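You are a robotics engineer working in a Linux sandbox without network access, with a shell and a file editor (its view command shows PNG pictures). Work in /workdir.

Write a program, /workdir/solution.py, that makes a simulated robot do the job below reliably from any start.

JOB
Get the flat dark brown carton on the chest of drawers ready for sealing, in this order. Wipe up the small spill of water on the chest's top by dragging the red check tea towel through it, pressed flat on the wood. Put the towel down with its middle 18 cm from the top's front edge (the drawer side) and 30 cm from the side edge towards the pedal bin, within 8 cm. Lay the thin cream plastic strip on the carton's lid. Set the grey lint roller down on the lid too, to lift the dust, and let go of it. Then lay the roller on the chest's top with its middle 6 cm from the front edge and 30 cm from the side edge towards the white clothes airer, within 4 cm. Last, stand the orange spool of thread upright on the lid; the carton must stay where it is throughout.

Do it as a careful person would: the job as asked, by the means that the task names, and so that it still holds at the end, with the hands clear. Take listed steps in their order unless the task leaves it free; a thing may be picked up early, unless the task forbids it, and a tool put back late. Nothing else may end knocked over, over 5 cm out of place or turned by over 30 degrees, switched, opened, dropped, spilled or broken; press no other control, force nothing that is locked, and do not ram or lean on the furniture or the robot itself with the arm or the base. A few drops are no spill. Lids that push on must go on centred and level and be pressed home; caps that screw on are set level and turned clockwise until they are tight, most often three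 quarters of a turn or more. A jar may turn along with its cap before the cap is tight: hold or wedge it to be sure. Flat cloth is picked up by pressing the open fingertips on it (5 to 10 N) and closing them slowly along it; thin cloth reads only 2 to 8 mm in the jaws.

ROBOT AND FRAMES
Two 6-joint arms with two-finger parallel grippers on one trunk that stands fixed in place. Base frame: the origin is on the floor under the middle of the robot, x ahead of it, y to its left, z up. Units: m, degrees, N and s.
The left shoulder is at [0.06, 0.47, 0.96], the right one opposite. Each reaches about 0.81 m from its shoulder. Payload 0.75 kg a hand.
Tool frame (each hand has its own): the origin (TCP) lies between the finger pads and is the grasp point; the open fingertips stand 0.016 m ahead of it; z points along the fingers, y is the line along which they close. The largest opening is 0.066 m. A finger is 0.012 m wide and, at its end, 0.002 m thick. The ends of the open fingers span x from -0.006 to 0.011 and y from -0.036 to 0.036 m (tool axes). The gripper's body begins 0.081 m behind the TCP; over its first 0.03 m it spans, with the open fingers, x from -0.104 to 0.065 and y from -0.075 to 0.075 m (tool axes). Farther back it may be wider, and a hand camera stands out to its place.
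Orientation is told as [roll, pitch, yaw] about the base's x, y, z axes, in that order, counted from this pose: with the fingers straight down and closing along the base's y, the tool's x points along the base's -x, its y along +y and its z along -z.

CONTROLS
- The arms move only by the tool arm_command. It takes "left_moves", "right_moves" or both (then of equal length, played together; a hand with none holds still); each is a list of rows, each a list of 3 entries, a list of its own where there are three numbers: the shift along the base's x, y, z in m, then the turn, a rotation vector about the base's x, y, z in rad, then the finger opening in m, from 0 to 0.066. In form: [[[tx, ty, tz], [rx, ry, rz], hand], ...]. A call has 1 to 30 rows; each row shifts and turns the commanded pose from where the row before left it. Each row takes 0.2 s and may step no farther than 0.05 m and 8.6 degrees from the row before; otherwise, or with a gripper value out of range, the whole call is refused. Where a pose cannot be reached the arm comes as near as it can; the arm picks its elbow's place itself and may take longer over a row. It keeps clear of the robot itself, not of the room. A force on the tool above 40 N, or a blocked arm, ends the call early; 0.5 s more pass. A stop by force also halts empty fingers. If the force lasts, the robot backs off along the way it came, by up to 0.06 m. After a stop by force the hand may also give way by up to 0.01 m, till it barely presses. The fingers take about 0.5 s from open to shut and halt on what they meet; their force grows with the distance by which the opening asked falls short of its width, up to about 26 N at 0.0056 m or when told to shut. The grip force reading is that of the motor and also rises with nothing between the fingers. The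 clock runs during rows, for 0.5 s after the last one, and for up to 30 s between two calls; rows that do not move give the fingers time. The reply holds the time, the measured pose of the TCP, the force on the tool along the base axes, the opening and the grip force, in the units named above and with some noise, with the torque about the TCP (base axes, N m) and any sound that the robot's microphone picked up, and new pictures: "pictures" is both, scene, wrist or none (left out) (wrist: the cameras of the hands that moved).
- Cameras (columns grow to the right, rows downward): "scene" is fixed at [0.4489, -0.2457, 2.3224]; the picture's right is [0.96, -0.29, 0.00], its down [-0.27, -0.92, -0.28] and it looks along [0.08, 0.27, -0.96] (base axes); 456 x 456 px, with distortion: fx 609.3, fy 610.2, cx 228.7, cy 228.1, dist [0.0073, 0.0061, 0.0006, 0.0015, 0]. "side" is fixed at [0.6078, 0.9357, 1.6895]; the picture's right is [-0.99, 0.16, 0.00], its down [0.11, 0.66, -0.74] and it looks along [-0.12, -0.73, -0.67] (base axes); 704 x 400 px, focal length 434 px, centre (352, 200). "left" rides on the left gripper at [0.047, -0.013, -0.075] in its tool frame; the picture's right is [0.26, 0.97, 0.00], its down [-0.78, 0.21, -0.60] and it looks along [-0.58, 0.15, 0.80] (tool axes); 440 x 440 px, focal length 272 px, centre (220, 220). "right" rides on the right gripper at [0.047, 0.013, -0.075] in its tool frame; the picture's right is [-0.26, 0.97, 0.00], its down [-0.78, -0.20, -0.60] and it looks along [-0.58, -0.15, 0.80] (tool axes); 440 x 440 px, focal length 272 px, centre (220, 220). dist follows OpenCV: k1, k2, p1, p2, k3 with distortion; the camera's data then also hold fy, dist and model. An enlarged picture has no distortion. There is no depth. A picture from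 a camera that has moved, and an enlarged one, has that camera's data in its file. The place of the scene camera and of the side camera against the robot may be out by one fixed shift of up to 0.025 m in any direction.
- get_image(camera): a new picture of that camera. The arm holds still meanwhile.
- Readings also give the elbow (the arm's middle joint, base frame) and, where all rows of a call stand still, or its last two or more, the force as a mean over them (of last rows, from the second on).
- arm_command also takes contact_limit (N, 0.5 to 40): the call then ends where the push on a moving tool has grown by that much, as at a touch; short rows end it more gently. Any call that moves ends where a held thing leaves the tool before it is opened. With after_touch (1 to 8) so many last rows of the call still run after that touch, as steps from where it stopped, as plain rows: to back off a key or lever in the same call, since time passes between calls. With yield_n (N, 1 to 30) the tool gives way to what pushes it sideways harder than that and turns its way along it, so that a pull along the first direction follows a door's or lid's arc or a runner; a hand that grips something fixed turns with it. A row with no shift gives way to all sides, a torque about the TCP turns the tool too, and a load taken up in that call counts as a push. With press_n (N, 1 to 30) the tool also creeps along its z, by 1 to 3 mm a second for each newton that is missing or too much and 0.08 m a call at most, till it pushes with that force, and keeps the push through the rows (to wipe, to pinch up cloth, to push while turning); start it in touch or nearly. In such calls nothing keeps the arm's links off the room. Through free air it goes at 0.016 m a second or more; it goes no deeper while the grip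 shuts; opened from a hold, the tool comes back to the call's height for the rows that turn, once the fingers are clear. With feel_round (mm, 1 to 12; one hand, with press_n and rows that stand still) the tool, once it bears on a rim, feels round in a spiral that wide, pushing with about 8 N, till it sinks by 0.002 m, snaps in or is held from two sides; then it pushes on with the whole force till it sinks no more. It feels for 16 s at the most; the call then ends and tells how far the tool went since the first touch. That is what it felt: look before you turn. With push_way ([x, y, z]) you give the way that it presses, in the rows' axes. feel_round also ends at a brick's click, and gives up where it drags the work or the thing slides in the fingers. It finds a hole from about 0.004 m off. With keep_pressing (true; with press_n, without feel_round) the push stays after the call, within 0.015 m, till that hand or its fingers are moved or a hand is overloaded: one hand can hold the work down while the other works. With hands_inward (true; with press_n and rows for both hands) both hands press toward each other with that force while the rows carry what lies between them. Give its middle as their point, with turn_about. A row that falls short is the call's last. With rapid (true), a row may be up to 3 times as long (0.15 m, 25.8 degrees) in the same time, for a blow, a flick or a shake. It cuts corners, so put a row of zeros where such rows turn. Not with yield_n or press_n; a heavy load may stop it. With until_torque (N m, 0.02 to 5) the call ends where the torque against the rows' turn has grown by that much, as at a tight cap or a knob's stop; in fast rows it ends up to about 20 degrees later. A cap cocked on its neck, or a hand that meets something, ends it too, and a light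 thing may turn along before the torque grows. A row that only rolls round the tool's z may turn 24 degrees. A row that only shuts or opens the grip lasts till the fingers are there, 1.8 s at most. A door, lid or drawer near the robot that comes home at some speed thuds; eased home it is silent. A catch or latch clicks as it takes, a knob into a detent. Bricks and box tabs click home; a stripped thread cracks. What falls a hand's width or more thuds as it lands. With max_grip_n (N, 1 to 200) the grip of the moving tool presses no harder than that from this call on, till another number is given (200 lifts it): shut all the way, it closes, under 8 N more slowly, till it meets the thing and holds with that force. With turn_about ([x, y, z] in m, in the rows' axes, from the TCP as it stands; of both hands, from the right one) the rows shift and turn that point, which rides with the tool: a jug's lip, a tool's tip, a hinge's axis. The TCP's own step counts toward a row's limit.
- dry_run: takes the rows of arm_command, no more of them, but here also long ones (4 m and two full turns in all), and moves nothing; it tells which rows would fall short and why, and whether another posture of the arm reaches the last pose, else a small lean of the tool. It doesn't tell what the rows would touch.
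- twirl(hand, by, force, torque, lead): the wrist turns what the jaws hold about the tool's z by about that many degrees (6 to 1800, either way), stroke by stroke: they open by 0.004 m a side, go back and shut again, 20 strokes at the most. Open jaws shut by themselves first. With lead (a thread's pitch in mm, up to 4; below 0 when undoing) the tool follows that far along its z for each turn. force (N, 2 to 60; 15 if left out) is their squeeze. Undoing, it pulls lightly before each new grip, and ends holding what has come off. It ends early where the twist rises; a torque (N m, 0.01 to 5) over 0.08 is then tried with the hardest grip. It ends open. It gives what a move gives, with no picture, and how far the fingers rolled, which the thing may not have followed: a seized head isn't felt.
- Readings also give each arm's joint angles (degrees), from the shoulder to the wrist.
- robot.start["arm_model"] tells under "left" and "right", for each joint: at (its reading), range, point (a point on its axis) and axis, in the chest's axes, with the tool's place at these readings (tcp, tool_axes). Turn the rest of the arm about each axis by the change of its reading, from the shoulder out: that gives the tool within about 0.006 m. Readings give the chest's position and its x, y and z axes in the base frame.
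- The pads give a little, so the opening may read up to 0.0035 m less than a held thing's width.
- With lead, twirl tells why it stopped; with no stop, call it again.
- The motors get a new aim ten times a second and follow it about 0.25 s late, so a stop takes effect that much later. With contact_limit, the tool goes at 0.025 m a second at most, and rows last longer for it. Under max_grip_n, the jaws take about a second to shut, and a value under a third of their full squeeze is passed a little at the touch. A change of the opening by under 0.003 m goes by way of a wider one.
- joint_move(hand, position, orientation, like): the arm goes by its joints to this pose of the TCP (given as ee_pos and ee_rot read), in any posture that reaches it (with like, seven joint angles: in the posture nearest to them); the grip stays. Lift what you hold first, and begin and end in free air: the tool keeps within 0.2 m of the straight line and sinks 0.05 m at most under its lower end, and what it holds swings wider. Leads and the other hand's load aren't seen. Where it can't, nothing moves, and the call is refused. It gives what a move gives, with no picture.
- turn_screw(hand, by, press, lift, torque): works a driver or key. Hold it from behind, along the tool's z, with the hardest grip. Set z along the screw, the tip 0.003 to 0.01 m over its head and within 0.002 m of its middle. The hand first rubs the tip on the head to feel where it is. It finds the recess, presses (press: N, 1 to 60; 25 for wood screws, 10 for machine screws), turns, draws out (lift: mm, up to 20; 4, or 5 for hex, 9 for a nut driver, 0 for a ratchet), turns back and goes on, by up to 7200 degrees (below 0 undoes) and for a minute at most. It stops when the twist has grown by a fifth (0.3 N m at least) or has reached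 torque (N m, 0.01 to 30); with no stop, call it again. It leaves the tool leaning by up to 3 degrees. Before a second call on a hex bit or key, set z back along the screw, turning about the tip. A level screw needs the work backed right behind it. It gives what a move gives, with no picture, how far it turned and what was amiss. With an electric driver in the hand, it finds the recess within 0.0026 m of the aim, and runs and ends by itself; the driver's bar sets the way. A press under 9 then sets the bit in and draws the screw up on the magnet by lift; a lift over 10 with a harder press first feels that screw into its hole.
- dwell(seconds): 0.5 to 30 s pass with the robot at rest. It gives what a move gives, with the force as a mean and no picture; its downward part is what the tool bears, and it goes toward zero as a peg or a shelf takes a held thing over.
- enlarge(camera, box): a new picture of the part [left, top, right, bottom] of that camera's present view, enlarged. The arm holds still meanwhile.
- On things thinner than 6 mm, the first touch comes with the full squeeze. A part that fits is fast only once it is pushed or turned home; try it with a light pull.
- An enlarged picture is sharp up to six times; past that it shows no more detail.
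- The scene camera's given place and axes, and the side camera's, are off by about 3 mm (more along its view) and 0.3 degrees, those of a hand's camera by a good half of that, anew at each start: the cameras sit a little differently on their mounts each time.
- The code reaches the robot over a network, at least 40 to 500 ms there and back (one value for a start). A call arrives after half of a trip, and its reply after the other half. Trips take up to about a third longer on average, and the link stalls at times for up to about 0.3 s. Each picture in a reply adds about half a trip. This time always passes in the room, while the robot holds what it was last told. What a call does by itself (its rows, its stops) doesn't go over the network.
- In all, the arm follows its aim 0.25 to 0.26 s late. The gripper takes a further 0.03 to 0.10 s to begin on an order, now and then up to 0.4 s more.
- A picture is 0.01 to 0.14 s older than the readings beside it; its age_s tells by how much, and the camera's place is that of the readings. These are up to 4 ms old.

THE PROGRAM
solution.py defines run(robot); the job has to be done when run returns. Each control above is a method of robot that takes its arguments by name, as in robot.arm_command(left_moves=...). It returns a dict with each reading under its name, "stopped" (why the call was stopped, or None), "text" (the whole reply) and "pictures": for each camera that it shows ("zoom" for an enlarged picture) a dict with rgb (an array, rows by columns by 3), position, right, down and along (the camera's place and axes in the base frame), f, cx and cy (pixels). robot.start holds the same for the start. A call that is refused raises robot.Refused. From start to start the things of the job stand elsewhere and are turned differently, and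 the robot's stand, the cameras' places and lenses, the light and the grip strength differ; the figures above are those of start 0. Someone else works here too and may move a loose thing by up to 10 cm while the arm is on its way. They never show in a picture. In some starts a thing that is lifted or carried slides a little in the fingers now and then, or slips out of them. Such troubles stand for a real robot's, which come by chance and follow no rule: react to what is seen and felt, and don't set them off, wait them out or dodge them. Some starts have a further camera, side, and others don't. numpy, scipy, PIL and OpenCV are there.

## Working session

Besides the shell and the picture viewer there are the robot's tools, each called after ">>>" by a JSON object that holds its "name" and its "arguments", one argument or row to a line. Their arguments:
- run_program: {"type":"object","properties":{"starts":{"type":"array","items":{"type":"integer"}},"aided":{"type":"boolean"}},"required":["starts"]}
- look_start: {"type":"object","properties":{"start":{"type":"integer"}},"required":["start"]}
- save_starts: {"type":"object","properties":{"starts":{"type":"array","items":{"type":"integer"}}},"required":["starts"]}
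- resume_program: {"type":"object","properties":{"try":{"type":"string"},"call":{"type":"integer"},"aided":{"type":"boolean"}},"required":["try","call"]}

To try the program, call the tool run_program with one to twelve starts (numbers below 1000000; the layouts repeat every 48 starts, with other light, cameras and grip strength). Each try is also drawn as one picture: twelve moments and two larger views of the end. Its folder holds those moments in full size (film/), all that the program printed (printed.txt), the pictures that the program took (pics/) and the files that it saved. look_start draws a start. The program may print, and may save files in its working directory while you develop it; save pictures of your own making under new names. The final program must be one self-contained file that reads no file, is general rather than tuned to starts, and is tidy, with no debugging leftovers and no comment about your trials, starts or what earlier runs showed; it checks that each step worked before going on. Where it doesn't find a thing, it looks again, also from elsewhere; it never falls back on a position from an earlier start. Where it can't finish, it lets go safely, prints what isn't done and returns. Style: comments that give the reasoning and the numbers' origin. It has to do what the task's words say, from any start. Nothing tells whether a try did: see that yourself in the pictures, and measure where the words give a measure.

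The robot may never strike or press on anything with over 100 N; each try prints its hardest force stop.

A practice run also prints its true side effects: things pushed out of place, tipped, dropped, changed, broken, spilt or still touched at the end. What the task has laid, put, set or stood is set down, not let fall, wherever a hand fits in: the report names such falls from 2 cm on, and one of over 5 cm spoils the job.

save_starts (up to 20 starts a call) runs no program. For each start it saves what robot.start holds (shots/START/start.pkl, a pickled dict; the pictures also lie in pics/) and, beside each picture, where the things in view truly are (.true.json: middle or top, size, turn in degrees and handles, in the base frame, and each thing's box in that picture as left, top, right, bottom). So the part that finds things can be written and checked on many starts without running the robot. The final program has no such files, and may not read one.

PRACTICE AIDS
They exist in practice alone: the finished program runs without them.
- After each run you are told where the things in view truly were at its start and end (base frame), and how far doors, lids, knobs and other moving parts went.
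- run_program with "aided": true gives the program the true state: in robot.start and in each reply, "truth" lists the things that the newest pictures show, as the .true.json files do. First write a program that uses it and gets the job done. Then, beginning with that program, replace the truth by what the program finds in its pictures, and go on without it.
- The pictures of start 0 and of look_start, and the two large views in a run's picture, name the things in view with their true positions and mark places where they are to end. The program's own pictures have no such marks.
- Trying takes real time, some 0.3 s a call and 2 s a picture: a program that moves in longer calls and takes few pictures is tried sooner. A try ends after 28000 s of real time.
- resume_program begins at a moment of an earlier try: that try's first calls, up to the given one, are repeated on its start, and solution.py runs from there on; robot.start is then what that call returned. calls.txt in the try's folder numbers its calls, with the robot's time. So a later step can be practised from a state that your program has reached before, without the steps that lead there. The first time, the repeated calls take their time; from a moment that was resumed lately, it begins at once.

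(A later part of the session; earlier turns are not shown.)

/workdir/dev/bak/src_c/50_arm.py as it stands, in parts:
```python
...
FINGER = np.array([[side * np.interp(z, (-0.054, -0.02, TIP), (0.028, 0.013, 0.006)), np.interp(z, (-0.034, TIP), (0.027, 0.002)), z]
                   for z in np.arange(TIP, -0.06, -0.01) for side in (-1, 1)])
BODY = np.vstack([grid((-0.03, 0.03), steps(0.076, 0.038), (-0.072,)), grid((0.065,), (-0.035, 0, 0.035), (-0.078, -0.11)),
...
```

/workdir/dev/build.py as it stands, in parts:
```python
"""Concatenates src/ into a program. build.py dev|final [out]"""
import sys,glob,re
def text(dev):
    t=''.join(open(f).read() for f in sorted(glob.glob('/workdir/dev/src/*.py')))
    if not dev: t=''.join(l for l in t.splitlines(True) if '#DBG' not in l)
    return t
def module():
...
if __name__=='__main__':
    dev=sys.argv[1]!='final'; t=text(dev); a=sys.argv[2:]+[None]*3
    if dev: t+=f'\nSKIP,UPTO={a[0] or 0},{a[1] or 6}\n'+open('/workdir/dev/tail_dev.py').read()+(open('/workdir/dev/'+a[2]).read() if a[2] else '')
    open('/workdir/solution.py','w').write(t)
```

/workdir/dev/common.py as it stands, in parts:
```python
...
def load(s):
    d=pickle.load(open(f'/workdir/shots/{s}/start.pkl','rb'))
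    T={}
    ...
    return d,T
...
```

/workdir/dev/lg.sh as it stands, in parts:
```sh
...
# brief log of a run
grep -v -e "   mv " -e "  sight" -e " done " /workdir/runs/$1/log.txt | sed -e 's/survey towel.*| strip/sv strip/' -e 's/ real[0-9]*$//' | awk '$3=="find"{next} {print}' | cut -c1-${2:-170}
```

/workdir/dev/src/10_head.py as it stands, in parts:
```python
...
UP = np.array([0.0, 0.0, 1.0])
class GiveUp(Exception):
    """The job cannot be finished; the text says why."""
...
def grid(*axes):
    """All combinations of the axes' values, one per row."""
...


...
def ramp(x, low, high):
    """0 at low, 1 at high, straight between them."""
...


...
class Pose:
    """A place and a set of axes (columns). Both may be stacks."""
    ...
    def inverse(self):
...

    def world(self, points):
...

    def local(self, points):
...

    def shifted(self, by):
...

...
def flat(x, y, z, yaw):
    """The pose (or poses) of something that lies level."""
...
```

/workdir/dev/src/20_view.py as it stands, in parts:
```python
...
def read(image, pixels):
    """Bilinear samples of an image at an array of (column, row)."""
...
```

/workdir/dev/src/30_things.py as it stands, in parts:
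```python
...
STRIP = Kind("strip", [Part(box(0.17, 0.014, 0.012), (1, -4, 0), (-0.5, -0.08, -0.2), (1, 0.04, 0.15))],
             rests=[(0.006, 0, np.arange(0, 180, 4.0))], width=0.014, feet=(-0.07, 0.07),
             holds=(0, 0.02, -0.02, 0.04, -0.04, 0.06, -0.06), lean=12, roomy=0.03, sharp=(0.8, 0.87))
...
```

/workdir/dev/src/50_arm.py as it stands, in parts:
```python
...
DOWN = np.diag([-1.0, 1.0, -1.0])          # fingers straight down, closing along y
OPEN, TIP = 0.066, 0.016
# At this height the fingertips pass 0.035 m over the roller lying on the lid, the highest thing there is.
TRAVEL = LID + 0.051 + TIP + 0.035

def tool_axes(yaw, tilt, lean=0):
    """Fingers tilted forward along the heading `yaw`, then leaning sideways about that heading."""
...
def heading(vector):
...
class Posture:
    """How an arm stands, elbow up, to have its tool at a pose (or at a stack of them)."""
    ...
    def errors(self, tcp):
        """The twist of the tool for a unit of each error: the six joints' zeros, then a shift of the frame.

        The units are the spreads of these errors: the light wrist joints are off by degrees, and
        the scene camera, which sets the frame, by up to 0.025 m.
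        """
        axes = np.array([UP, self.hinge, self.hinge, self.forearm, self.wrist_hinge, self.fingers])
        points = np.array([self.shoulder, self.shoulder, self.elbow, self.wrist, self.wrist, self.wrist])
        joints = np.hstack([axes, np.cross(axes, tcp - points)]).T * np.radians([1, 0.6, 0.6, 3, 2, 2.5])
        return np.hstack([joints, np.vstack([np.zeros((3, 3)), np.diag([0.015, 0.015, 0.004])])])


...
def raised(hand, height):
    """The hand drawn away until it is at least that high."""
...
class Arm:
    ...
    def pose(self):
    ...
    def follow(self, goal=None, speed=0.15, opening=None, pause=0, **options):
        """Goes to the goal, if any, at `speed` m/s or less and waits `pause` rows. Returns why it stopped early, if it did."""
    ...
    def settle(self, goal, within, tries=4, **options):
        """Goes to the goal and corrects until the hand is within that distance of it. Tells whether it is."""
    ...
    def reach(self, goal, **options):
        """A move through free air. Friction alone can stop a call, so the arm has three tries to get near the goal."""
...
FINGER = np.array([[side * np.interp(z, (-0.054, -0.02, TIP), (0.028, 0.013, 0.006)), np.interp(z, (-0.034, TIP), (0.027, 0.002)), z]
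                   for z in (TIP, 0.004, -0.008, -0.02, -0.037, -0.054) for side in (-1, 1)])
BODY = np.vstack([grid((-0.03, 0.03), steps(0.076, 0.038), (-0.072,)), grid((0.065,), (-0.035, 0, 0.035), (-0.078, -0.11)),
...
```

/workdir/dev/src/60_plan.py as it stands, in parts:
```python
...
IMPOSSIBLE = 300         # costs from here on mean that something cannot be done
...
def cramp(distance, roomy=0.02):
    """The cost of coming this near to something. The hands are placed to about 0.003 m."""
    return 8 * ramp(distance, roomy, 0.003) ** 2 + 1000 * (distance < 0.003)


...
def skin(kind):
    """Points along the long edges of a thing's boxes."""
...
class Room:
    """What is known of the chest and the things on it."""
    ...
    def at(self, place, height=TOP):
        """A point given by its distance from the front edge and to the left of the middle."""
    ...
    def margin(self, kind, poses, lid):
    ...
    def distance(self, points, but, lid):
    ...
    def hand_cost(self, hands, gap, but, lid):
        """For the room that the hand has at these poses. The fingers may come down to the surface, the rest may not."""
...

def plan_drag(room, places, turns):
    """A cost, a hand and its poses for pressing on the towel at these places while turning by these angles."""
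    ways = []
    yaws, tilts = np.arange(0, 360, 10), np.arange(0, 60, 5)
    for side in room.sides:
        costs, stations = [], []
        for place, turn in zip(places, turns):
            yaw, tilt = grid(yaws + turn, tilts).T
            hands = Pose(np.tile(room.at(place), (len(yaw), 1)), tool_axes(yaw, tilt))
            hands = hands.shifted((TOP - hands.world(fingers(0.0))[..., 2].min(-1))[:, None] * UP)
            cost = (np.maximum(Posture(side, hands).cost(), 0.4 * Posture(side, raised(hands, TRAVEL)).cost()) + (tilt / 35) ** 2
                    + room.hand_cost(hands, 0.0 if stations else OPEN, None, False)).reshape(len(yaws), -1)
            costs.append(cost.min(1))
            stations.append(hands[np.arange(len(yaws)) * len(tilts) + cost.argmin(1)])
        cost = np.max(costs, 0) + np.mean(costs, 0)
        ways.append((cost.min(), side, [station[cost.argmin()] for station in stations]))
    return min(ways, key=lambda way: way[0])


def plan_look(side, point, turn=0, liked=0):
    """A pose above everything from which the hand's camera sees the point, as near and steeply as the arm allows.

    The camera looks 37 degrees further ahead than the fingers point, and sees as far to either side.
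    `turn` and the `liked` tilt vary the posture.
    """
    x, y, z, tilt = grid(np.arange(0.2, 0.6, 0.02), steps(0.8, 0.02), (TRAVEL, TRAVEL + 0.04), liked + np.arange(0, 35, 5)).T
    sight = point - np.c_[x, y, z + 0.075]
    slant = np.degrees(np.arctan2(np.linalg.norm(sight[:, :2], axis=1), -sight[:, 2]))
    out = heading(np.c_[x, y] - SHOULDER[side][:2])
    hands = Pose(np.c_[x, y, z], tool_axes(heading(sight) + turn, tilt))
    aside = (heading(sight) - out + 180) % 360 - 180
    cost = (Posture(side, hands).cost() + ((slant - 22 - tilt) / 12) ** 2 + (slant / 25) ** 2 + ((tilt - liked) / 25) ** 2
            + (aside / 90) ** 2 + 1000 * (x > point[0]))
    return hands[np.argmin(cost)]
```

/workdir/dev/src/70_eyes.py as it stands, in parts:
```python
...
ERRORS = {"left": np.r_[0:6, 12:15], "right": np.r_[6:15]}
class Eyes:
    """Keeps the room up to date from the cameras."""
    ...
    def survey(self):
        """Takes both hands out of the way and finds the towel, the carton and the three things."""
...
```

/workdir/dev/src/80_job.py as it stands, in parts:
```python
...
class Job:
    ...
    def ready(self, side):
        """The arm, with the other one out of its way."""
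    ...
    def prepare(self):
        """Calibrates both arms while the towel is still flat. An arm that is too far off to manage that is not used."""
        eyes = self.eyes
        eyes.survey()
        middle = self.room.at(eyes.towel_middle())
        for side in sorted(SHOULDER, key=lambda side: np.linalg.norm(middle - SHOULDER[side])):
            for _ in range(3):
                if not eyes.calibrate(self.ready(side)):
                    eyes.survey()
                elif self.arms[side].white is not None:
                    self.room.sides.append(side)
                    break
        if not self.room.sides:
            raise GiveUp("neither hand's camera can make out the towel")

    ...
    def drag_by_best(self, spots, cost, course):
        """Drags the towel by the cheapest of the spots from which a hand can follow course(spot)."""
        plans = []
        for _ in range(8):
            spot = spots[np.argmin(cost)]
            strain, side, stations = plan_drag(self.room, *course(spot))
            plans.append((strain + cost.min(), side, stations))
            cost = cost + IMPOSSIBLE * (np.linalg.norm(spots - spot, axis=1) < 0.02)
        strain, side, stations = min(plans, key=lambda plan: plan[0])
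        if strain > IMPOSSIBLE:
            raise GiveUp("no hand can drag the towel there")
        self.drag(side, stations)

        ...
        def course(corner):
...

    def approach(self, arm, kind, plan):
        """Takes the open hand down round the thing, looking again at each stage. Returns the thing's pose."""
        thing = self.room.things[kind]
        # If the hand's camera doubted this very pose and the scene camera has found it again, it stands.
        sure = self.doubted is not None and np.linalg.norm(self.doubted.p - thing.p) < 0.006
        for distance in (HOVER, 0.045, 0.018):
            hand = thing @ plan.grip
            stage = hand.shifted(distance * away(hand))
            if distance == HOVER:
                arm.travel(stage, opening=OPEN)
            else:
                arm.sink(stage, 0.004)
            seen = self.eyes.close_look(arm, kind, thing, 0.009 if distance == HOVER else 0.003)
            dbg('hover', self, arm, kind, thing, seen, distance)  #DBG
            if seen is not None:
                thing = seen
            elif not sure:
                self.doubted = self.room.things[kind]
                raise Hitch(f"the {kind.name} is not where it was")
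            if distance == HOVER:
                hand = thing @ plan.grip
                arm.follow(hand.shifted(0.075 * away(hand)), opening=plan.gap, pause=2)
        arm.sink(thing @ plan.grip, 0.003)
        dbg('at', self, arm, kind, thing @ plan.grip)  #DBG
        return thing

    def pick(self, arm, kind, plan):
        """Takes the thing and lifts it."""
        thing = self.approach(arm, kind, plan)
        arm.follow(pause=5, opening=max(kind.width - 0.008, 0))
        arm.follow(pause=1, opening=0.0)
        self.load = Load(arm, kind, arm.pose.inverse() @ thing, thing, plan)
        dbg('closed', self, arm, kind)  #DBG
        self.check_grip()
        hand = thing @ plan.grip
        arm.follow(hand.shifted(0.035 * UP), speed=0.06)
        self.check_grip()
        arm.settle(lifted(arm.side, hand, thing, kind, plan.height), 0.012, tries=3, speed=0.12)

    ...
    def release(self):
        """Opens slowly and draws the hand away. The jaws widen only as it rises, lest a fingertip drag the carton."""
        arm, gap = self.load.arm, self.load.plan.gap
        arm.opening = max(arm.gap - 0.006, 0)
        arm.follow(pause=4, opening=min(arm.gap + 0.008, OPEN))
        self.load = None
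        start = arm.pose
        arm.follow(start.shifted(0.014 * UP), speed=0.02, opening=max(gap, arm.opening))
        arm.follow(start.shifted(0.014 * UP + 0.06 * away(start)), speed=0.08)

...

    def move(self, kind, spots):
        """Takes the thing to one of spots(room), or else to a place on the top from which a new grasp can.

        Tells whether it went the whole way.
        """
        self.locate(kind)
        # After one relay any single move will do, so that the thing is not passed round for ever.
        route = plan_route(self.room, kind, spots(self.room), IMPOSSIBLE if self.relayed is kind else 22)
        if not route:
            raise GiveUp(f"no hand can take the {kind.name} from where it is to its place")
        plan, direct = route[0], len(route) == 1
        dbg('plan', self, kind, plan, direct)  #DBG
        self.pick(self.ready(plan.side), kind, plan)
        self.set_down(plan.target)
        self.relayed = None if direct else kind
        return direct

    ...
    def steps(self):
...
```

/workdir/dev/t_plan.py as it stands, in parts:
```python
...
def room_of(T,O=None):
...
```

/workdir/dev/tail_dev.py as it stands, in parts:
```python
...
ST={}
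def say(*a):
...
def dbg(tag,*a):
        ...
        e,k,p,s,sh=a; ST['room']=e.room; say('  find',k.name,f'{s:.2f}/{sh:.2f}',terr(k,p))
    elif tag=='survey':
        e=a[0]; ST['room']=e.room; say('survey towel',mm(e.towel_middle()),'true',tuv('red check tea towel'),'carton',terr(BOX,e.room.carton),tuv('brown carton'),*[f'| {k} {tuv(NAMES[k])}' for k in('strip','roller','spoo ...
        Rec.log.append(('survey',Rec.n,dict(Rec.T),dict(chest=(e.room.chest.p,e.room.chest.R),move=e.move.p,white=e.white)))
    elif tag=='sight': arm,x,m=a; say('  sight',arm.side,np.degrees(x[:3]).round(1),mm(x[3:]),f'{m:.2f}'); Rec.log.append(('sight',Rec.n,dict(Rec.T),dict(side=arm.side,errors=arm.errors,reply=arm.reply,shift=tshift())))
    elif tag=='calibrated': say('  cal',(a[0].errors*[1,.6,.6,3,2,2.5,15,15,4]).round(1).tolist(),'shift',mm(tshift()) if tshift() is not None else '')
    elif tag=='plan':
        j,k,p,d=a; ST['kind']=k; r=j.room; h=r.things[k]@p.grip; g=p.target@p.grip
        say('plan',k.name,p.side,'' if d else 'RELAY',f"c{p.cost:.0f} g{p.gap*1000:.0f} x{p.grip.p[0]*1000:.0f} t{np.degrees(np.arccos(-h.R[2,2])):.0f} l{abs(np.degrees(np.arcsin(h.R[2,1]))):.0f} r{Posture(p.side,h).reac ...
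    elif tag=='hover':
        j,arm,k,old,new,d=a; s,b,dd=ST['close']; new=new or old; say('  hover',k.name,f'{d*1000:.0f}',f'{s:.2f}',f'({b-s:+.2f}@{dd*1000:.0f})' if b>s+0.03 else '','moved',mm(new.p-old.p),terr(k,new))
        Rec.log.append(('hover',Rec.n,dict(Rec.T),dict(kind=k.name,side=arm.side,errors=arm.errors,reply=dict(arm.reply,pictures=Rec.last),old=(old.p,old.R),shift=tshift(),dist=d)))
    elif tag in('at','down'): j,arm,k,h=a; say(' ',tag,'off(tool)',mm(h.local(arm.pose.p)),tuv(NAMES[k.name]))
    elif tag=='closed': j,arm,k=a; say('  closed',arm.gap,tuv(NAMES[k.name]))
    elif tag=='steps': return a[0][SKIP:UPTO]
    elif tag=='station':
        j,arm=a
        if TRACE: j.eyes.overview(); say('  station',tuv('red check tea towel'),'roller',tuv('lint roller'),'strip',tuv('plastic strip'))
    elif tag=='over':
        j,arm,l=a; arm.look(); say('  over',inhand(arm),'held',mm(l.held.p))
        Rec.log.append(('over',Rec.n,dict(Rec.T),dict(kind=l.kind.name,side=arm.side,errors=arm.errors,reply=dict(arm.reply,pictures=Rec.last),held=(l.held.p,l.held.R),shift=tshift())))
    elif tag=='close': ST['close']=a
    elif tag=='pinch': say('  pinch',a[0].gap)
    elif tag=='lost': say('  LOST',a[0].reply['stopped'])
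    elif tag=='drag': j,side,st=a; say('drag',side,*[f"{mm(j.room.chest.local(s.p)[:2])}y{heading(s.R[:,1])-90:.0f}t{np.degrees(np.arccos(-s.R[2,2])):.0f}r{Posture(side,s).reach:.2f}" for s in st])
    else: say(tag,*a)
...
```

```bash
cd /workdir/dev; cp -r src bak/src_d; python - <<'E'
p='src/50_arm.py'; t=open(p).read()
t=t.replace("for z in (TIP, 0.004, -0.008, -0.02, -0.037, -0.054) for side","for z in np.arange(TIP, -0.06, -0.01) for side")
t=t.replace("OPEN, TIP = 0.066, 0.016\n","OPEN, TIP = 0.066, 0.016\nSHIFT = np.array([0.015, 0.015, 0.004])    # the spread of the scene camera's place, once the top has told its height\n")
t=t.replace('''        The units are the spreads of these errors: the light wrist joints are off by degrees, and
        the scene camera, which sets the frame, by up to 0.025 m.
''','''        The units are the spreads of these errors: the light wrist joints are off by degrees.
''').replace("np.diag([0.015, 0.015, 0.004])","np.diag(SHIFT)")
open(p,'w').write(t)

p='src/60_plan.py'; t=open(p).read()
t=t.replace("    return 8 * ramp(distance, roomy, 0.003) ** 2 + 1000 * (distance < 0.003)","    return 8 * ramp(distance, roomy, 0.003) ** 2 + 12 * ramp(distance, 0.008, 0.003) + 1000 * (distance < 0.003)")
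a=t.index("def plan_drag("); b=t.index("def plan_look(")
t=t[:a]+'''def plan_drag(room, points, turns, kind=None):
    """A cost, a hand and its poses for pressing on the towel, or on a thing, at these points while turning by these angles."""
    ways = []
    yaws, tilts = np.arange(0, 360, 10), np.arange(0, 60, 5)
    for side in room.sides:
        costs, stations = [], []
        for point, turn in zip(points, turns):
            yaw, tilt = grid(yaws + turn, tilts).T
            axes = tool_axes(yaw, tilt)
            hands = Pose(point - axes @ (FINGER[1] * (1, 0, 1)), axes)       # the fingertips' lower edge is at the point
            cost = (np.maximum(Posture(side, hands).cost(), 0.4 * Posture(side, raised(hands, TRAVEL)).cost()) + (tilt / 35) ** 2
                    + room.hand_cost(hands, 0.0 if stations or kind else OPEN, kind, False)).reshape(len(yaws), -1)
            costs.append(cost.min(1))
            stations.append(hands[np.arange(len(yaws)) * len(tilts) + cost.argmin(1)])
        cost = np.max(costs, 0) + np.mean(costs, 0)
        ways.append((cost.min(), side, [station[cost.argmin()] for station in stations]))
    return min(ways, key=lambda way: way[0])


'''+t[b:]
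open(p,'w').write(t)

p='src/70_eyes.py'; t=open(p).read()
t=t.rstrip('\n')+'''

    def adopt_shift(self):
        """Puts the scene camera where the arms have found it to be, so that the plans know how far they have to reach."""
        shift = -np.linalg.solve(self.normal, self.total)[12:] * SHIFT * (1, 1, 0)
        self.move, self.room = self.move.shifted(shift), Room(self.room.chest.shifted(shift))
        for arm in self.arms.values():
            arm.errors[6:8] = 0
        self.survey()
'''
open(p,'w').write(t)

p='src/80_job.py'; t=open(p).read()
t=t.replace('''                elif self.arms[side].white is not None:
                    self.room.sides.append(side)
                    break
        if not''','''                elif self.arms[side].white is not None:
                    break
        eyes.adopt_shift()
        self.room.sides = [side for side, arm in self.arms.items() if arm.white is not None]
        if not''')
t=t.replace("            strain, side, stations = plan_drag(self.room, *course(spot))\n","            places, turns = course(spot)\n            strain, side, stations = plan_drag(self.room, [self.room.at(place) for place in places], turns)\n")
t=t.replace('''    def approach(self, arm, kind, plan):
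        """Takes the open hand down round the thing, looking again at each stage. Returns the thing's pose."""''','''    def approach(self, arm, kind, grip, gap):
        """Takes the hand down to a pose in the thing's axes, looking again at each stage. Returns the thing's pose."""''')
a=t.index("    def approach("); b=t.index("    def pick(")
t=t[:a]+t[a:b].replace("plan.grip","grip").replace("plan.gap","gap")+t[b:]
t=t.replace("thing = self.approach(arm, kind, plan)","thing = self.approach(arm, kind, plan.grip, plan.gap)")
t=t.replace('''    def move(self, kind, spots):''','''    def free_strip(self):
        """Draws the strip sideways with the shut fingertips, when it lies too near something for a finger to fit behind it."""
        room, strip = self.room, self.room.things[STRIP]
        shifts = np.outer(steps(0.04, 0.005), strip.R[:, 1])
        spots = Pose(strip.p + shifts, np.tile(strip.R, (len(shifts), 1, 1)))
        # A finger needs 0.04 m beside the carton; the strip keeps 0.02 m from the top's edge.
        space = np.minimum(room.distance(spots.world(skin(STRIP)), STRIP, False), 0.04) - (room.margin(STRIP, spots, False) < 0.02)
        shift, top = shifts[np.argmax(space - np.linalg.norm(shifts, axis=1) / 10)], strip.p + 0.006 * UP
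        cost, side, (start, end) = plan_drag(room, [top, top + shift], [0, 0], STRIP)
        if cost > IMPOSSIBLE or not shift.any():
            raise GiveUp("no hand can take the strip from where it is to its place")
        dbg('drag', self, side, [start, end])  #DBG
        arm = self.ready(side)
        self.approach(arm, STRIP, strip.inverse() @ start.shifted(0.002 * UP), 0.0)
        arm.follow(pause=5, press_n=3, push_way=[0, 0, -1])
        arm.follow(arm.pose.shifted(shift), speed=0.02, press_n=3, push_way=[0, 0, -1])
        arm.settle(arm.pose.shifted(0.03 * UP), 0.015, tries=2, speed=0.06)

    def move(self, kind, spots):''')
t=t.replace('''        if not route:
            raise GiveUp(f"no hand''','''        if not route and kind is STRIP:
            self.free_strip()
            return False
        if not route:
            raise GiveUp(f"no hand''')
open(p,'w').write(t)
t=open('tail_dev.py').read().replace("np.arccos(-s.R[2,2])","np.arccos(min(-s.R[2,2],1))").replace("np.arccos(-h.R[2,2])","np.arccos(min(-h.R[2,2],1))"); open('tail_dev.py','w').write(t)
E
python -c "
import build; S=build.module(); print(S.FINGER[:3])"; tail -12 /workdir/runs/015_start20/calls.txt; grep -e "cal " /workdir/runs/015_start20/log.txt; ls x_*; cat x_pics.py | head -20
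```

```text
[[-0.006       0.002       0.016     ]
 [ 0.006       0.002       0.016     ]
 [-0.00794444  0.007       0.006     ]]
51 107.5 s arm_command
52 109.4 s arm_command
53 109.6 s get_image
54 111.5 s arm_command
55 112.8 s arm_command
56 113.0 s get_image
57 115.4 s arm_command
58 117.7 s arm_command
59 117.9 s get_image
60 119.3 s enlarge
61 120.8 s enlarge
62 121.8 s enlarge
 16  26.7   cal [-0.3, -0.1, -0.1, 0.3, 0.4, -0.7, 0.9, -8.8, 1.2] shift [2 -13 0]
 27  41.1   cal [1.0, -0.5, 0.2, 0.6, -2.8, 1.0, -1.7, -14.8, -0.1] shift [2 -13 0]
x_pics.py
x_shape.py
# every move with a held thing takes a wrist picture
_f=Arm.follow
def _follow(s,*g,**k):
    if ST.get('kind') and 'pictures' not in k and 0.008<s.gap<0.058: k['pictures']='wrist'
    r=_f(s,*g,**k)
    if k.get('pictures')=='wrist' and ST.get('kind'): Rec.log.append(('held',Rec.n,dict(Rec.T),dict(kind=ST['kind'].name,side=s.side,errors=s.errors,reply=s.reply,shift=tshift())))
    return r
Arm.follow=_follow
```

```bash
cd /workdir/dev; python build.py dev; cat > t_dbg.py <<'E'
from t_plan import *
def put(r,k,u,v,z,yaw): r.things[k]=S.flat(*r.at((u/1000,v/1000),0.95+z/1000),yaw)
for s in(20,17,3):
  for u in(52,60):
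    d,T=load(s); r=room_of(T); put(r,S.STRIP,u,-253,6,90)
    top=r.things[S.STRIP].p+0.006*S.UP
    c,side,st=S.plan_drag(r,[top,top+[-0.03,0,0]],[0,0],S.STRIP); print(s,u,round(c),side,[(r.chest.local(h.p).round(3),round(S.heading(h.R[:,1])-90),round(np.degrees(np.arccos(-h.R[2,2])))) for h in st])
E
python t_dbg.py
```

```text
20 52 8 left [(array([ 0.048, -0.249,  0.028]), -40, 40), (array([ 0.021, -0.252,  0.029]), -40, 25)]
20 60 34 left [(array([ 0.055, -0.247,  0.027]), -50, 50), (array([ 0.029, -0.252,  0.029]), -50, 25)]
17 52 7 right [(array([ 0.048, -0.255,  0.029]), 30, 35), (array([ 0.022, -0.253,  0.029]), 30, 20)]
17 60 34 left [(array([ 0.054, -0.246,  0.026]), -50, 55), (array([ 0.025, -0.248,  0.028]), -50, 45)]
3 52 8 right [(array([ 0.048, -0.251,  0.029]), -30, 35), (array([ 0.025, -0.255,  0.029]), -30, 10)]
3 60 32 right [(array([ 0.054, -0.26 ,  0.026]), 50, 55), (array([ 0.029, -0.254,  0.029]), 50, 25)]
```

```bash
cd /workdir/dev; python - <<'E'
p='src/80_job.py'; t=open(p).read()
t=t.replace('''        shift, top = shifts[np.argmax(space - np.linalg.norm(shifts, axis=1) / 10)], strip.p + 0.006 * UP
        cost, side, (start, end) = plan_drag(room, [top, top + shift], [0, 0], STRIP)
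''','''        shift = shifts[np.argmax(space - np.linalg.norm(shifts, axis=1) / 10)]
        cost, side, (start,) = plan_drag(room, [strip.p + 0.006 * UP], [0], STRIP)
''').replace("[start, end])  #DBG","[start])  #DBG")
open(p,'w').write(t)
E
python build.py dev
```

```text
(no output)
```

>>> {"name": "run_program", "arguments": {
  "starts": [20],
  "aided": true
}}

```text
start 20: the program ran to its end; ended at 375 s after 206 calls; force stops 0; side effects: none; picture: runs/016_start20/film.png
truly, at the start (base frame, m): red check tea towel middle [0.582, 0.352, 0.951]; chest of drawers top top [0.523, 0.25, 0.95], turned -90.0 degrees; plastic strip middle [0.325, 0.01, 0.956], turned 90.0 degrees; brown carton middle [0.55, -0.01, 0.987], turned 180.0 degrees; lint roller middle [0.357, 0.446, 0.976], turned -89.0 degrees; thread spool middle [0.318, -0.117, 0.971], turned -119.0 degrees; top chest drawer middle [0.456, 0.25, 0.81], slid to 0.0 (shut 0.0, open 0.343)
truly, at the end (base frame, m): red check tea towel middle [0.525, 0.36, 0.953]; chest of drawers top top [0.523, 0.25, 0.95], turned -90.0 degrees; plastic strip middle [0.542, 0.004, 1.031], turned 135.0 degrees; brown carton middle [0.552, -0.008, 0.987], turned 180.0 degrees; lint roller middle [0.349, 0.151, 0.976], turned 9.0 degrees; thread spool middle [0.429, -0.043, 1.046], turned -114.0 degrees
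truly, parts that move: top chest drawer slides from 0 (shut) to 343 (open) mm: 0 at the start, 0 to 0 on the way, 0 at the end; second chest drawer slides from 0 (shut) to 343 (open) mm: 0 at the start, 0 to 0 on the way, 0 at the end
Looking again: the strip is not where it was.
Looking again: the strip is not in the hand.
All done.
```

```bash
cd /workdir/dev; sed -n '/HITCH/,/plan roller/p' /workdir/runs/016_start20/log.txt | grep -v " find " | sed -e 's/survey towel.*| strip/sv strip/' | cut -c1-140 | sed -n 5,75p
```

```text
 67 124.4 again lay the strip on the lid
 67 124.4 plan strip left  c6 g54 x52 t45 l0 r0.36/0.53 >[249 -244 81] y135
 68 149.3     mv l 10 [39 73 173] e[2 -1 -4] 1.0d F [12, -1, 6] g 0.0656 r0.416    
 69 151.2     mv l 6 [33 -21 88] e[-4 1 7] 1.1d F [3, 0, 7] g 0.0656 r0.364   IN[-27 4 143]t0y90 
 70 151.2   hover strip 90 0.99  moved [4 -6 1] err[4 -3 1] -0deg tilt0
 71 153.4     mv l 3 [39 -39 66] e[-1 -0 -6] 0.4d F [-8, 4, -2] g 0.054 r0.363   IN[-30 -2 114]t0y90 
 72 154.8     mv l 3 [41 -60 55] e[1 0 4] 0.7d F [3, -1, 6] g 0.054 r0.363   IN[-22 -5 92]t0y90 
 73 155.7     mv l 1 [41 -61 50] e[0 -1 -1] 0.4d F [-1, 1, 4] g 0.054 r0.362   IN[-26 -4 88]t0y90 
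 74 155.7   hover strip 45 1.00  moved [0 2 1] err[4 -1 2] 0deg tilt0
 75 157.4     mv l 3 [39 -77 34] e[-0 0 1] 0.6d F [3, 0, 6] g 0.054 r0.360   IN[-25 -3 65]t0y90 
 76 157.4   hover strip 18 0.99  moved [1 1 1] err[4 -0 3] 1deg tilt0
 77 159.0     mv l 2 [40 -90 20] e[-0 -0 -0] 0.4d F [3, 1, 7] g 0.054 r0.359   IN[-26 -4 46]t0y90 
 77 159.0   at off(tool) [-0 -0 0] [36 -141 6]y90.0 t0
 78 160.9     mv l 5 [41 -90 20]  F [1, 0, 5] g 0.013 r0.358   IN[-26 -3 46]t0y90 
 79 161.8     mv l 1 [41 -90 20]  F [1, -1, 6] g 0.013 r0.358   IN[-26 -3 46]t0y90 
 79 161.8   closed 0.013 [39 -141 6]y90.0 t0
 80 163.2     mv l 3 [36 -88 38] e[-4 1 -18] 2.7d F [-2, 0, -9] g 0.0045 r0.371   IN[-14 -1 57]t0y91 
 80 163.2   LOST None
 80 163.2 HITCH the strip is not in the hand
 81 165.3     mv l 4 [36 -89 39]  F [0, -1, -8] g 0.0179 r0.372   IN[-13 -1 58]t0y91 
 82 166.9     mv l 4 [37 -89 52] e[1 -1 -1] 0.2d F [-2, 0, -8] g 0.0536 r0.379   IN[-3 -2 67]t0y91 
 83 168.4     mv l 4 [40 -49 96] e[2 -2 -0] 0.4d F [-1, -1, -10] g 0.0536 r0.388   IN[-1 -2 127]t0y91 
 84 170.2     mv l 5 [45 39 191] e[2 -0 4] 0.4d F [0, 0, -9] g 0.0536 r0.437    
 85 172.8     mv l 10 [-206 -61 209] e[-3 2 9] 2.0d F [0, 7, -11] g 0.0648 r0.487    
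 89 172.8 sv strip [34 -138 6]y91.0 t0 | roller [57 196 26]y-90.0 t0 | spool [18 -367 21]y-119.0 t0 real420
 89 172.8 again lay the strip on the lid
 89 172.8 plan strip left  c6 g54 x55 t45 l0 r0.35/0.53 >[249 -244 81] y135
 90 197.3     mv l 10 [33 73 176] e[4 -3 -1] 1.1d F [14, -2, 6] g 0.0648 r0.410    
 91 199.2     mv l 6 [25 -13 91] e[-5 4 7] 1.2d F [2, 0, 8] g 0.0648 r0.353    
 92 199.2   hover strip 90 1.00  moved [5 -6 1] err[3 -3 1] -0deg tilt0
 93 201.1     mv l 3 [32 -32 69] e[-3 1 -6] 0.8d F [-11, 7, -2] g 0.0538 r0.356   IN[-30 2 119]t0y91 
 94 202.4     mv l 3 [36 -54 53] e[1 0 -1] 0.4d F [-11, 6, -2] g 0.0538 r0.357   IN[-26 -3 92]t0y91 
 95 202.4   hover strip 45 1.00  moved [0 1 0] err[3 -2 1] -0deg tilt0
 96 204.2     mv l 3 [40 -75 42] e[4 -2 7] 1.2d F [3, 0, 6] g 0.0538 r0.357   IN[-19 -8 70]t0y91 
 97 205.1     mv l 1 [36 -74 35] e[0 -1 1] 0.3d F [4, 0, 7] g 0.0538 r0.354   IN[-24 -4 66]t0y91 
 98 205.1   hover strip 18 0.99  moved [1 -2 1] err[4 -4 2] 0deg tilt0
 99 206.7     mv l 2 [36 -86 22] e[-1 2 -1] 0.4d F [3, 0, 7] g 0.0538 r0.353   IN[-26 -3 48]t0y91 
 99 206.7   at off(tool) [2 -1 -1] [34 -138 6]y91.0 t0
100 208.7     mv l 5 [36 -86 20]  F [2, 1, 3] g 0.0131 r0.353   IN[-27 -3 47]t0y91 
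101 209.6     mv l 1 [36 -86 20]  F [1, 0, 4] g 0.0131 r0.353   IN[-27 -3 47]t0y91 
101 209.6   closed 0.0131 [34 -138 6]y91.0 t0
102 211.1     mv l 4 [35 -87 41] e[-1 -0 -17] 2.5d F [-1, 1, -11] g 0.0131 r0.369   IN[-27 -2 47]t2y91 
103 212.7     mv l 4 [38 -90 135] e[2 -3 -1] 0.4d F [0, 0, -9] g 0.0131 r0.417   IN[-27 -2 47]t1y91 
104 215.0     mv l 8 [205 -203 141] e[-3 2 8] 1.7d F [-16, 16, -9] g 0.0131 r0.545   IN[-27 -5 46]t2y135 
105 215.0   over IN[-28 -5 46]t2y135 held [-31 0 48]
106 216.4     mv l 2 [209 -207 126] e[0 -2 8] 1.0d F [3, -5, 8] g 0.0131 r0.542   IN[-28 -6 45]t1y134 
107 217.3     mv l 1 [208 -205 118] e[-0 -1 -1] 0.2d F [4, -4, 7] g 0.0131 r0.539   IN[-27 -6 46]t0y134 
108 218.4     mv l 2 [209 -204 100] e[1 1 -2] 0.5d F [4, -6, 7] g 0.0131 r0.531   IN[-27 -6 46]t1y135 
109 219.4     mv l 1 [210 -204 94] e[1 0 1] 0.5d F [10, -9, 11] g 0.0131 r0.527   IN[-27 -6 46]t1y135 
109 219.4   down off(tool) [-1 1 -0] [242 -245 81]y135.0 t1
110 222.2     mv l 4 [210 -205 95]  F [1, -2, 2] g 0.0211 r0.527   IN[-27 -5 46]t0y135 
111 223.7     mv l 4 [207 -204 97] e[-3 1 -12] 1.2d F [-14, 13, -8] g 0.054 r0.529   IN[-28 -4 49]t0y135 CARTON3 
112 225.5     mv l 5 [186 -179 142] e[6 -4 -9] 1.3d F [18, -16, 5] g 0.054 r0.523   IN[-20 -7 104]t0y135 CARTON3 
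113 226.8     mv l 3 [156 -150 192] e[0 -2 5] 1.1d F [13, -13, 8] g 0.054 r0.514    CARTON3 
114 230.2     mv l 11 [-206 -61 213] e[-3 1 13] 0.7d F [3, -14, 11] g 0.0658 r0.489    CARTON3 
118 230.2 sv strip [242 -246 81]y135.0 t0 | roller [57 196 26]y-90.0 t0 | spool [18 -367 21]y-119.0 t0 real538
118 230.2 done lay the strip on the lid
118 230.2 plan roller left  c11 g66 x20 t30 l0 r0.36/0.54 >[115 -197 101] y-60
```

```bash
cd /workdir/dev; python - <<'E'
p='src/80_job.py'; t=open(p).read()
t=t.replace('''        arm.follow(start.shifted(0.014 * UP), speed=0.02, opening=max(gap, arm.opening))
''','''        arm.follow(start.shifted(0.012 * UP), speed=0.03)
        arm.follow(start.shifted(0.014 * UP), speed=0.03, pause=2, opening=max(gap, arm.opening))
''').replace("The jaws widen only as it rises, lest","The jaws widen only once it begins to rise, lest")
open(p,'w').write(t)
E
cat > mkcal.py <<'E'
"writes x_cal.py: the calibration of an earlier try, for resumed runs"
import pickle,sys,numpy as np
log=pickle.load(open(f'/workdir/runs/{sys.argv[1]}/log.pkl','rb')); E={}
for name,n,T,r in log:
    if name in('sight','hover'): E[r['side']]=r['errors']
sh=[r['errors'] for name,n,T,r in log if name=='sight'][-1][6:]
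v=np.r_[E['left'][:6],E['right'][:6],sh]
open('x_cal.py','w').write(f'''
def _cal(s,arm):
    s.normal,s.total=np.eye(15),np.array({v.round(4).tolist()})
    for a in s.arms.values(): a.errors=s.total[ERRORS[a.side]]; a.white=s.white
    return True
Eyes.calibrate=_cal
''')
E
python mkcal.py 015_start20; python build.py dev 2 3 x_cal.py
```

```text
(no output)
```

>>> {"name": "resume_program", "arguments": {
  "try": "015_start20",
  "call": 58,
  "aided": true
}}

```text
start 20: the program ran to its end; ended at 184 s after 39 calls; force stops 0; side effects: none; picture: runs/017_start20/film.png
truly, at the start (base frame, m): red check tea towel middle [0.582, 0.352, 0.951]; chest of drawers top top [0.523, 0.25, 0.95], turned -90.0 degrees; plastic strip middle [0.325, 0.01, 0.956], turned 90.0 degrees; brown carton middle [0.55, -0.01, 0.987], turned 180.0 degrees; lint roller middle [0.357, 0.446, 0.976], turned -89.0 degrees; thread spool middle [0.318, -0.117, 0.971], turned -119.0 degrees; top chest drawer middle [0.456, 0.25, 0.81], slid to 0.0 (shut 0.0, open 0.343)
truly, at the end (base frame, m): red check tea towel middle [0.516, 0.359, 0.955]; chest of drawers top top [0.523, 0.25, 0.95], turned -90.0 degrees; plastic strip middle [0.542, 0.004, 1.031], turned 135.0 degrees; brown carton middle [0.55, -0.01, 0.987], turned -180.0 degrees; lint roller middle [0.357, 0.446, 0.976], turned -90.0 degrees; thread spool middle [0.318, -0.117, 0.971], turned -119.0 degrees
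truly, parts that move: top chest drawer slides from 0 (shut) to 343 (open) mm: 0 at the start, 0 to 0 on the way, 0 at the end; second chest drawer slides from 0 (shut) to 343 (open) mm: 0 at the start, 0 to 0 on the way, 0 at the end
All done.
```

```bash
cd /workdir/dev; grep -v " find " /workdir/runs/017_start20/log.txt | sed -e 's/survey towel.*| strip/sv strip/' | cut -c1-140 | sed -n 3,45p
```

```text
  6 115.3 sv strip [38 -213 6]y90.0 t0 | roller [57 196 26]y-90.0 t0 | spool [18 -367 21]y-119.0 t0 real215
 10 115.3 sv strip [38 -213 6]y90.0 t0 | roller [57 196 26]y-90.0 t0 | spool [18 -367 21]y-119.0 t0 real232
 10 115.3 plan strip left  c8 g42 x73 t45 l4 r0.38/0.51 >[250 -243 81] y135
 11 149.2     mv l 9 [33 16 169] e[6 -5 -8] 1.4d F [13, -4, 7] g 0.0655 r0.406    
 12 151.1     mv l 6 [29 -70 92] e[-5 3 9] 1.3d F [2, 0, 7] g 0.0655 r0.367    
 13 151.1   hover strip 90 1.00  moved [6 -5 1] err[7 -3 1] 0deg tilt0
 14 153.1     mv l 3 [38 -88 66] e[-2 1 -7] 0.7d F [-11, 9, -5] g 0.0416 r0.371   IN[-47 -4 130]t0y90 
 15 154.4     mv l 3 [40 -107 52] e[-1 3 1] 0.5d F [-11, 9, -3] g 0.0416 r0.375   IN[-43 -5 107]t0y90 
 16 154.4   hover strip 45 1.00  moved [-1 0 1] err[6 -3 1] 0deg tilt0
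 17 156.2     mv l 3 [41 -130 34] e[-1 -1 0] 0.2d F [-10, 10, -1] g 0.0416 r0.377   IN[-39 -5 78]t0y90 
 18 156.2   hover strip 18 0.98  moved [1 0 0] err[7 -3 1] 0deg tilt0
 19 157.8     mv l 2 [44 -141 22] e[0 1 1] 0.3d F [-9, 11, 1] g 0.0416 r0.380   IN[-40 -7 61]t0y90 
 19 157.8   at off(tool) [0 0 -2] [38 -213 6]y90.0 t0
 20 159.9     mv l 5 [45 -145 22]  F [-4, 6, 2] g 0.013 r0.381   IN[-39 -5 59]t3y90 
 21 160.8     mv l 1 [45 -145 22]  F [-4, 4, 2] g 0.013 r0.381   IN[-39 -5 59]t3y90 
 21 160.8   closed 0.013 [41 -214 8]y90.0 t3
 22 162.1     mv l 3 [44 -142 39] e[-0 -0 -17] 1.9d F [0, 0, -11] g 0.013 r0.394   IN[-38 -4 59]t2y90 
 23 163.6     mv l 4 [48 -146 134] e[4 -3 -1] 0.3d F [-1, -1, -9] g 0.013 r0.442   IN[-39 -4 59]t2y90 
 24 165.7     mv l 6 [199 -189 148] e[-1 5 12] 2.2d F [-14, 17, -10] g 0.013 r0.530   IN[-38 -7 57]t5y135 
 25 165.7   over IN[-38 -7 57]t5y135 held [-39 -1 61]
 26 167.1     mv l 2 [199 -197 128] e[-1 -3 7] 0.5d F [3, -4, 8] g 0.013 r0.527   IN[-38 -6 57]t4y135 
 27 168.0     mv l 1 [200 -194 117] e[-0 -1 -4] 0.4d F [4, -6, 7] g 0.013 r0.522   IN[-38 -7 57]t3y135 
 28 168.9     mv l 1 [200 -193 105] e[-0 -0 -0] 0.1d F [6, -6, 6] g 0.013 r0.516   IN[-38 -7 57]t3y135 
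 29 169.8     mv l 1 [200 -193 97] e[0 0 2] 0.3d F [3, -3, 7] g 0.013 r0.512   IN[-38 -7 57]t3y135 
 29 169.8   down off(tool) [-1 0 -1] [242 -246 84]y135.0 t3
 30 172.2     mv l 4 [200 -193 98]  F [3, -2, 1] g 0.0212 r0.511   IN[-35 -7 59]t0y135 
 31 173.3     mv l 2 [199 -192 100] e[-1 1 -10] 0.9d F [-13, 13, -7] g 0.0212 r0.514   IN[-36 -7 61]t0y135 
 32 174.8     mv l 4 [202 -193 112] e[2 1 0] 0.5d F [-12, 13, -8] g 0.0419 r0.519   IN[-25 -11 68]t0y135 
 33 176.3     mv l 4 [174 -170 146] e[6 -4 -8] 0.5d F [15, -14, 6] g 0.0419 r0.506   IN[-25 -9 118]t0y135 
 34 177.5     mv l 2 [141 -145 190] e[-1 -2 3] 0.4d F [14, -12, 7] g 0.0419 r0.498    
 35 180.2     mv l 10 [-202 -64 213] e[-1 -1 13] 1.1d F [3, -13, 9] g 0.0642 r0.489    
 39 180.2 sv strip [242 -246 81]y135.0 t0 | roller [57 196 26]y-90.0 t0 | spool [18 -367 21]y-119.0 t0 real324
 39 180.2 done lay the strip on the lid
 39 180.2 end real324 cpu33
```

```bash
cd /workdir/dev; cp x_cal.py x_nudge.py; cat >> x_nudge.py <<'E'
_prep=Job.prepare
def _p(self):
    _prep(self); room=self.room; ST['kind']=STRIP
    for _ in range(3):
        strip=room.things[STRIP]; shift=room.at((0.056,-0.245),strip.p[2])-strip.p
        if np.linalg.norm(shift)<0.006: break
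        cost,side,(start,)=plan_drag(room,[strip.p+shift+0.006*UP],[0],STRIP); start=start.shifted(-shift)
        dbg('drag',self,side,[start]); arm=self.ready(side)
        try:
            self.approach(arm,STRIP,strip.inverse()@start.shifted(0.002*UP),0.0)
            arm.follow(pause=5,press_n=3,push_way=[0,0,-1])
            arm.follow(arm.pose.shifted(shift),speed=0.02,press_n=3,push_way=[0,0,-1])
            arm.settle(arm.pose.shifted(0.03*UP),0.015,tries=2,speed=0.06)
        except Hitch as h: say(h)
        self.eyes.survey()
Job.prepare=_p
E
python build.py dev 2 3 x_nudge.py
```

```text
(no output)
```

>>> {"name": "resume_program", "arguments": {
  "try": "015_start20",
  "call": 58,
  "aided": true
}}

```text
start 20: the program ran to its end; ended at 191 s after 54 calls; force stops 0; side effects: none; picture: runs/018_start20/film.png
truly, at the start (base frame, m): red check tea towel middle [0.582, 0.352, 0.951]; chest of drawers top top [0.523, 0.25, 0.95], turned -90.0 degrees; plastic strip middle [0.325, 0.01, 0.956], turned 90.0 degrees; brown carton middle [0.55, -0.01, 0.987], turned 180.0 degrees; lint roller middle [0.357, 0.446, 0.976], turned -89.0 degrees; thread spool middle [0.318, -0.117, 0.971], turned -119.0 degrees; top chest drawer middle [0.456, 0.25, 0.81], slid to 0.0 (shut 0.0, open 0.343)
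truly, at the end (base frame, m): red check tea towel middle [0.516, 0.359, 0.955]; chest of drawers top top [0.523, 0.25, 0.95], turned -90.0 degrees; plastic strip middle [0.356, 0.003, 0.956], turned 90.0 degrees; brown carton middle [0.554, -0.014, 0.987], turned -179.0 degrees; lint roller middle [0.357, 0.446, 0.976], turned -90.0 degrees; thread spool middle [0.318, -0.117, 0.971], turned -119.0 degrees
truly, parts that move: top chest drawer slides from 0 (shut) to 343 (open) mm: 0 at the start, 0 to 0 on the way, 0 at the end; second chest drawer slides from 0 (shut) to 343 (open) mm: 0 at the start, 0 to 0 on the way, 0 at the end
6],
       [ 0.085,  0.007, -0.006],
       [ 0.085,  0.007,  0.006]]), tint=(1, -4, 0), low=(-0.5, -0.08, -0.2), high=(1, 0.04, 0.15))], rests=[(0.006, 0, array([  0.,   4.,   8.,  12.,  16.,  20.,  24.,  28.,  32.,  36.,  40.,
        44.,  48.,  52.,  56.,  60.,  64.,  68.,  72.,  76.,  80.,  84.,
        88.,  92.,  96., 100., 104., 108., 112., 116., 120., 124., 128.,
       132., 136., 140., 144., 148., 152., 156., 160., 164., 168., 172.,
       176.]))], width=0.014, feet=(-0.07, 0.07), holds=(0, 0.02, -0.02, 0.04, -0.04, 0.06, -0.06), lean=12, roomy=0.03, sharp=(0.8, 0.87), details=())
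```

```bash
cd /workdir/dev; grep -v " find " /workdir/runs/018_start20/log.txt | sed -e 's/survey towel.*| strip/sv strip/' -e 's/| roller.*//' | cut -c1-130 | sed -n 4,90p
```

```text
 10 115.3 sv strip [38 -213 6]y90.0 t0 
 10 115.3 drag left [34 -204]y-50t50r0.38
 11 133.7     mv l 8 [-62 -97 171] e[1 -6 -6] 0.8d F [4, -12, 8] g 0.0655 r0.359    
 12 135.6     mv l 6 [-12 -149 94] e[-4 6 2] 0.8d F [-5, 9, -3] g 0.0655 r0.349   IN[17 -3 119]t0y90 
 13 135.6   hover strip 90 0.97  moved [8 0 1] err[7 3 1] 1deg tilt0
 14 137.5     mv l 3 [7 -164 81] e[1 -0 -2] 0.2d F [-8, 12, -4] g 0.0002 r0.362   IN[21 -8 92]t0y90 
 15 138.8     mv l 3 [19 -177 62] e[-1 3 1] 0.2d F [-6, 12, -1] g 0.0002 r0.368   IN[17 -9 66]t0y90 
 16 138.8   hover strip 45 1.00  moved [3 0 -1] err[10 3 -1] -1deg tilt0
 17 140.6     mv l 3 [35 -194 41] e[-1 -0 -0] 0.3d F [-7, 13, 0] g 0.0002 r0.378   IN[16 -9 35]t0y90 
 18 140.6   hover strip 18 0.96  moved [3 1 1] err[13 3 0] -1deg tilt0
 19 142.2     mv l 2 [46 -203 30] e[-1 -0 1] 0.4d F [-8, 12, 0] g 0.0002 r0.385   IN[17 -11 18]t0y90 
 19 142.2   at off(tool) [-1 -1 -1] [39 -213 6]y90.0 t0
 20 143.9     mv l 5 [51 -207 28]  F [1, -1, 8] g 0.0002 r0.385 3  IN[17 -12 12]t6y90 
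 21 146.8     mv l 11 [68 -237 18] e[1 5 -10] 0.1d F [-10, 19, 6] g 0.0002 r0.415 3  IN[29 -19 -16]t0y90 CARTON4 
 22 148.1     mv l 3 [66 -238 21] e[-3 -1 -27] 2.6d F [-1, 6, -8] g 0.0002 r0.423   IN[31 -17 -12]t0y90 CARTON6 
 23 149.5     mv l 3 [68 -240 43] e[-1 -3 -5] 0.6d F [-1, 0, -10] g 0.0002 r0.427   IN[49 -17 -2]t0y90 CARTON6 
 24 151.8     mv l 8 [-17 -132 196] e[6 -3 9] 0.9d F [1, 1, -10] g 0.0002 r0.403    CARTON6 
 25 154.1     mv l 8 [-205 -61 216] e[-2 3 16] 2.3d F [-1, 12, -14] g 0.066 r0.487    CARTON6 
 29 154.1 sv strip [33 -226 6]y90.0 t0 
 29 154.1 drag left [28 -220]y-40t40r0.43
 30 160.4     mv l 8 [-71 -144 176] e[-4 -2 -1] 1.5d F [0, -9, 7] g 0.066 r0.430    CARTON6 
 31 162.1     mv l 5 [-16 -181 104] e[0 2 5] 1.0d F [0, -3, 7] g 0.066 r0.416   IN[13 -3 118]t0y90 CARTON6 
 32 162.1   hover strip 90 1.00  moved [8 2 0] err[6 3 0] 0deg tilt0
 33 164.6     mv l 3 [-2 -186 82] e[0 2 -6] 0.7d F [-7, 13, -6] g 0.0 r0.418   IN[7 -8 92]t0y90 CARTON6 
 34 165.9     mv l 3 [12 -199 64] e[-1 1 -1] 0.2d F [-6, 14, -2] g 0.0 r0.422   IN[11 -7 66]t0y90 CARTON6 
 35 165.9   hover strip 45 0.97  moved [3 -2 -2] err[9 2 -2] -1deg tilt0
 36 167.6     mv l 3 [31 -212 40] e[1 1 -1] 0.5d F [-8, 14, -2] g 0.0 r0.428   IN[13 -8 34]t0y90 CARTON6 
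 37 167.6   hover strip 18 0.97  moved [2 -2 -1] err[11 -0 -3] -1deg tilt0
 38 169.2     mv l 2 [42 -224 31] e[1 -2 4] 0.6d F [-7, 11, 1] g 0.0 r0.436   IN[17 -7 18]t0y90 CARTON6 
 39 170.1     mv l 1 [43 -225 31] e[1 -2 4] 0.8d F [-3, 6, 4] g 0.0 r0.436   IN[17 -7 18]t0y90 CARTON6 
 40 171.0     mv l 1 [43 -224 31] e[1 -2 4] 0.6d F [0, -2, 7] g 0.0 r0.436   IN[17 -7 18]t0y90 CARTON6 
 40 171.0   at off(tool) [-4 -0 -1] [36 -229 6]y90.0 t0
 41 172.7     mv l 5 [43 -224 31]  F [2, -2, 9] g 0.0 r0.436 3  IN[17 -7 18]t0y90 CARTON6 
 42 175.4     mv l 9 [63 -245 30] e[-3 0 -0] 0.8d F [-9, 16, 9] g 0.0 r0.459 3  IN[17 -7 18]t1y89 CARTON6 
 43 176.7     mv l 3 [62 -242 36] e[-1 3 -24] 2.7d F [-6, 12, -6] g 0.0 r0.468   IN[19 -7 23]t0y90 CARTON6 
 44 178.0     mv l 3 [64 -247 46] e[1 -2 -15] 1.9d F [-1, 2, -8] g 0.0 r0.473   IN[29 -4 28]t0y90 CARTON6 
 45 180.2     mv l 7 [-20 -177 194] e[4 -6 7] 0.9d F [1, 2, -9] g 0.0 r0.472    CARTON6 
 46 182.5     mv l 8 [-201 -64 212] e[1 -0 12] 1.4d F [1, -3, -5] g 0.066 r0.489    CARTON6 
 54 182.5 sv strip [56 -247 6]y90.0 t0 
 54 182.5 Traceback (most recent call last):
  File "solution.py", line 1706, in run
    try: _run(Rec(robot))
         ~~~~^^^^^^^^^^^^
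  File "solution.py", line 1617, in run
    job.prepare()
    ~~~~~~~~~~~^^
  File "solution.py", line 1719, in _p
    strip=room.things[STRIP]; shift=room.at((0.056,-0.245),strip.p[2])-strip.p
          ~~~~~~~~~~~^^^^^^^
KeyError: Kind(name='strip', parts=[Part(corners=array([[-0.085, -0.007, -0.006],
       [-0.085, -0.007,  0.006],
       [-0.085,  0.007, -0.006],
       [-0.085,  0.007,  0.006],
       [ 0.085, -0.007, -0.006],
       [ 0.085, -0.007,  0.006],
       [ 0.085,  0.007, -0.006],
       [ 0.085,  0.007,  0.006]]), tint=(1, -4, 0), low=(-0.5, -0.08, -0.2), high=(1, 0.04, 0.15))], rests=[(0.006, 0, array([  0.
        44.,  48.,  52.,  56.,  60.,  64.,  68.,  72.,  76.,  80.,  84.,
        88.,  92.,  96., 100., 104., 108., 112., 116., 120., 124., 128.,
       132., 136., 140., 144., 148., 152., 156., 160., 164., 168., 172.,
       176.]))], width=0.014, feet=(-0.07, 0.07), holds=(0, 0.02, -0.02, 0.04, -0.04, 0.06, -0.06), lean=12, roomy=0.03, sharp=(0.

 54 182.5 end real147 cpu26
```

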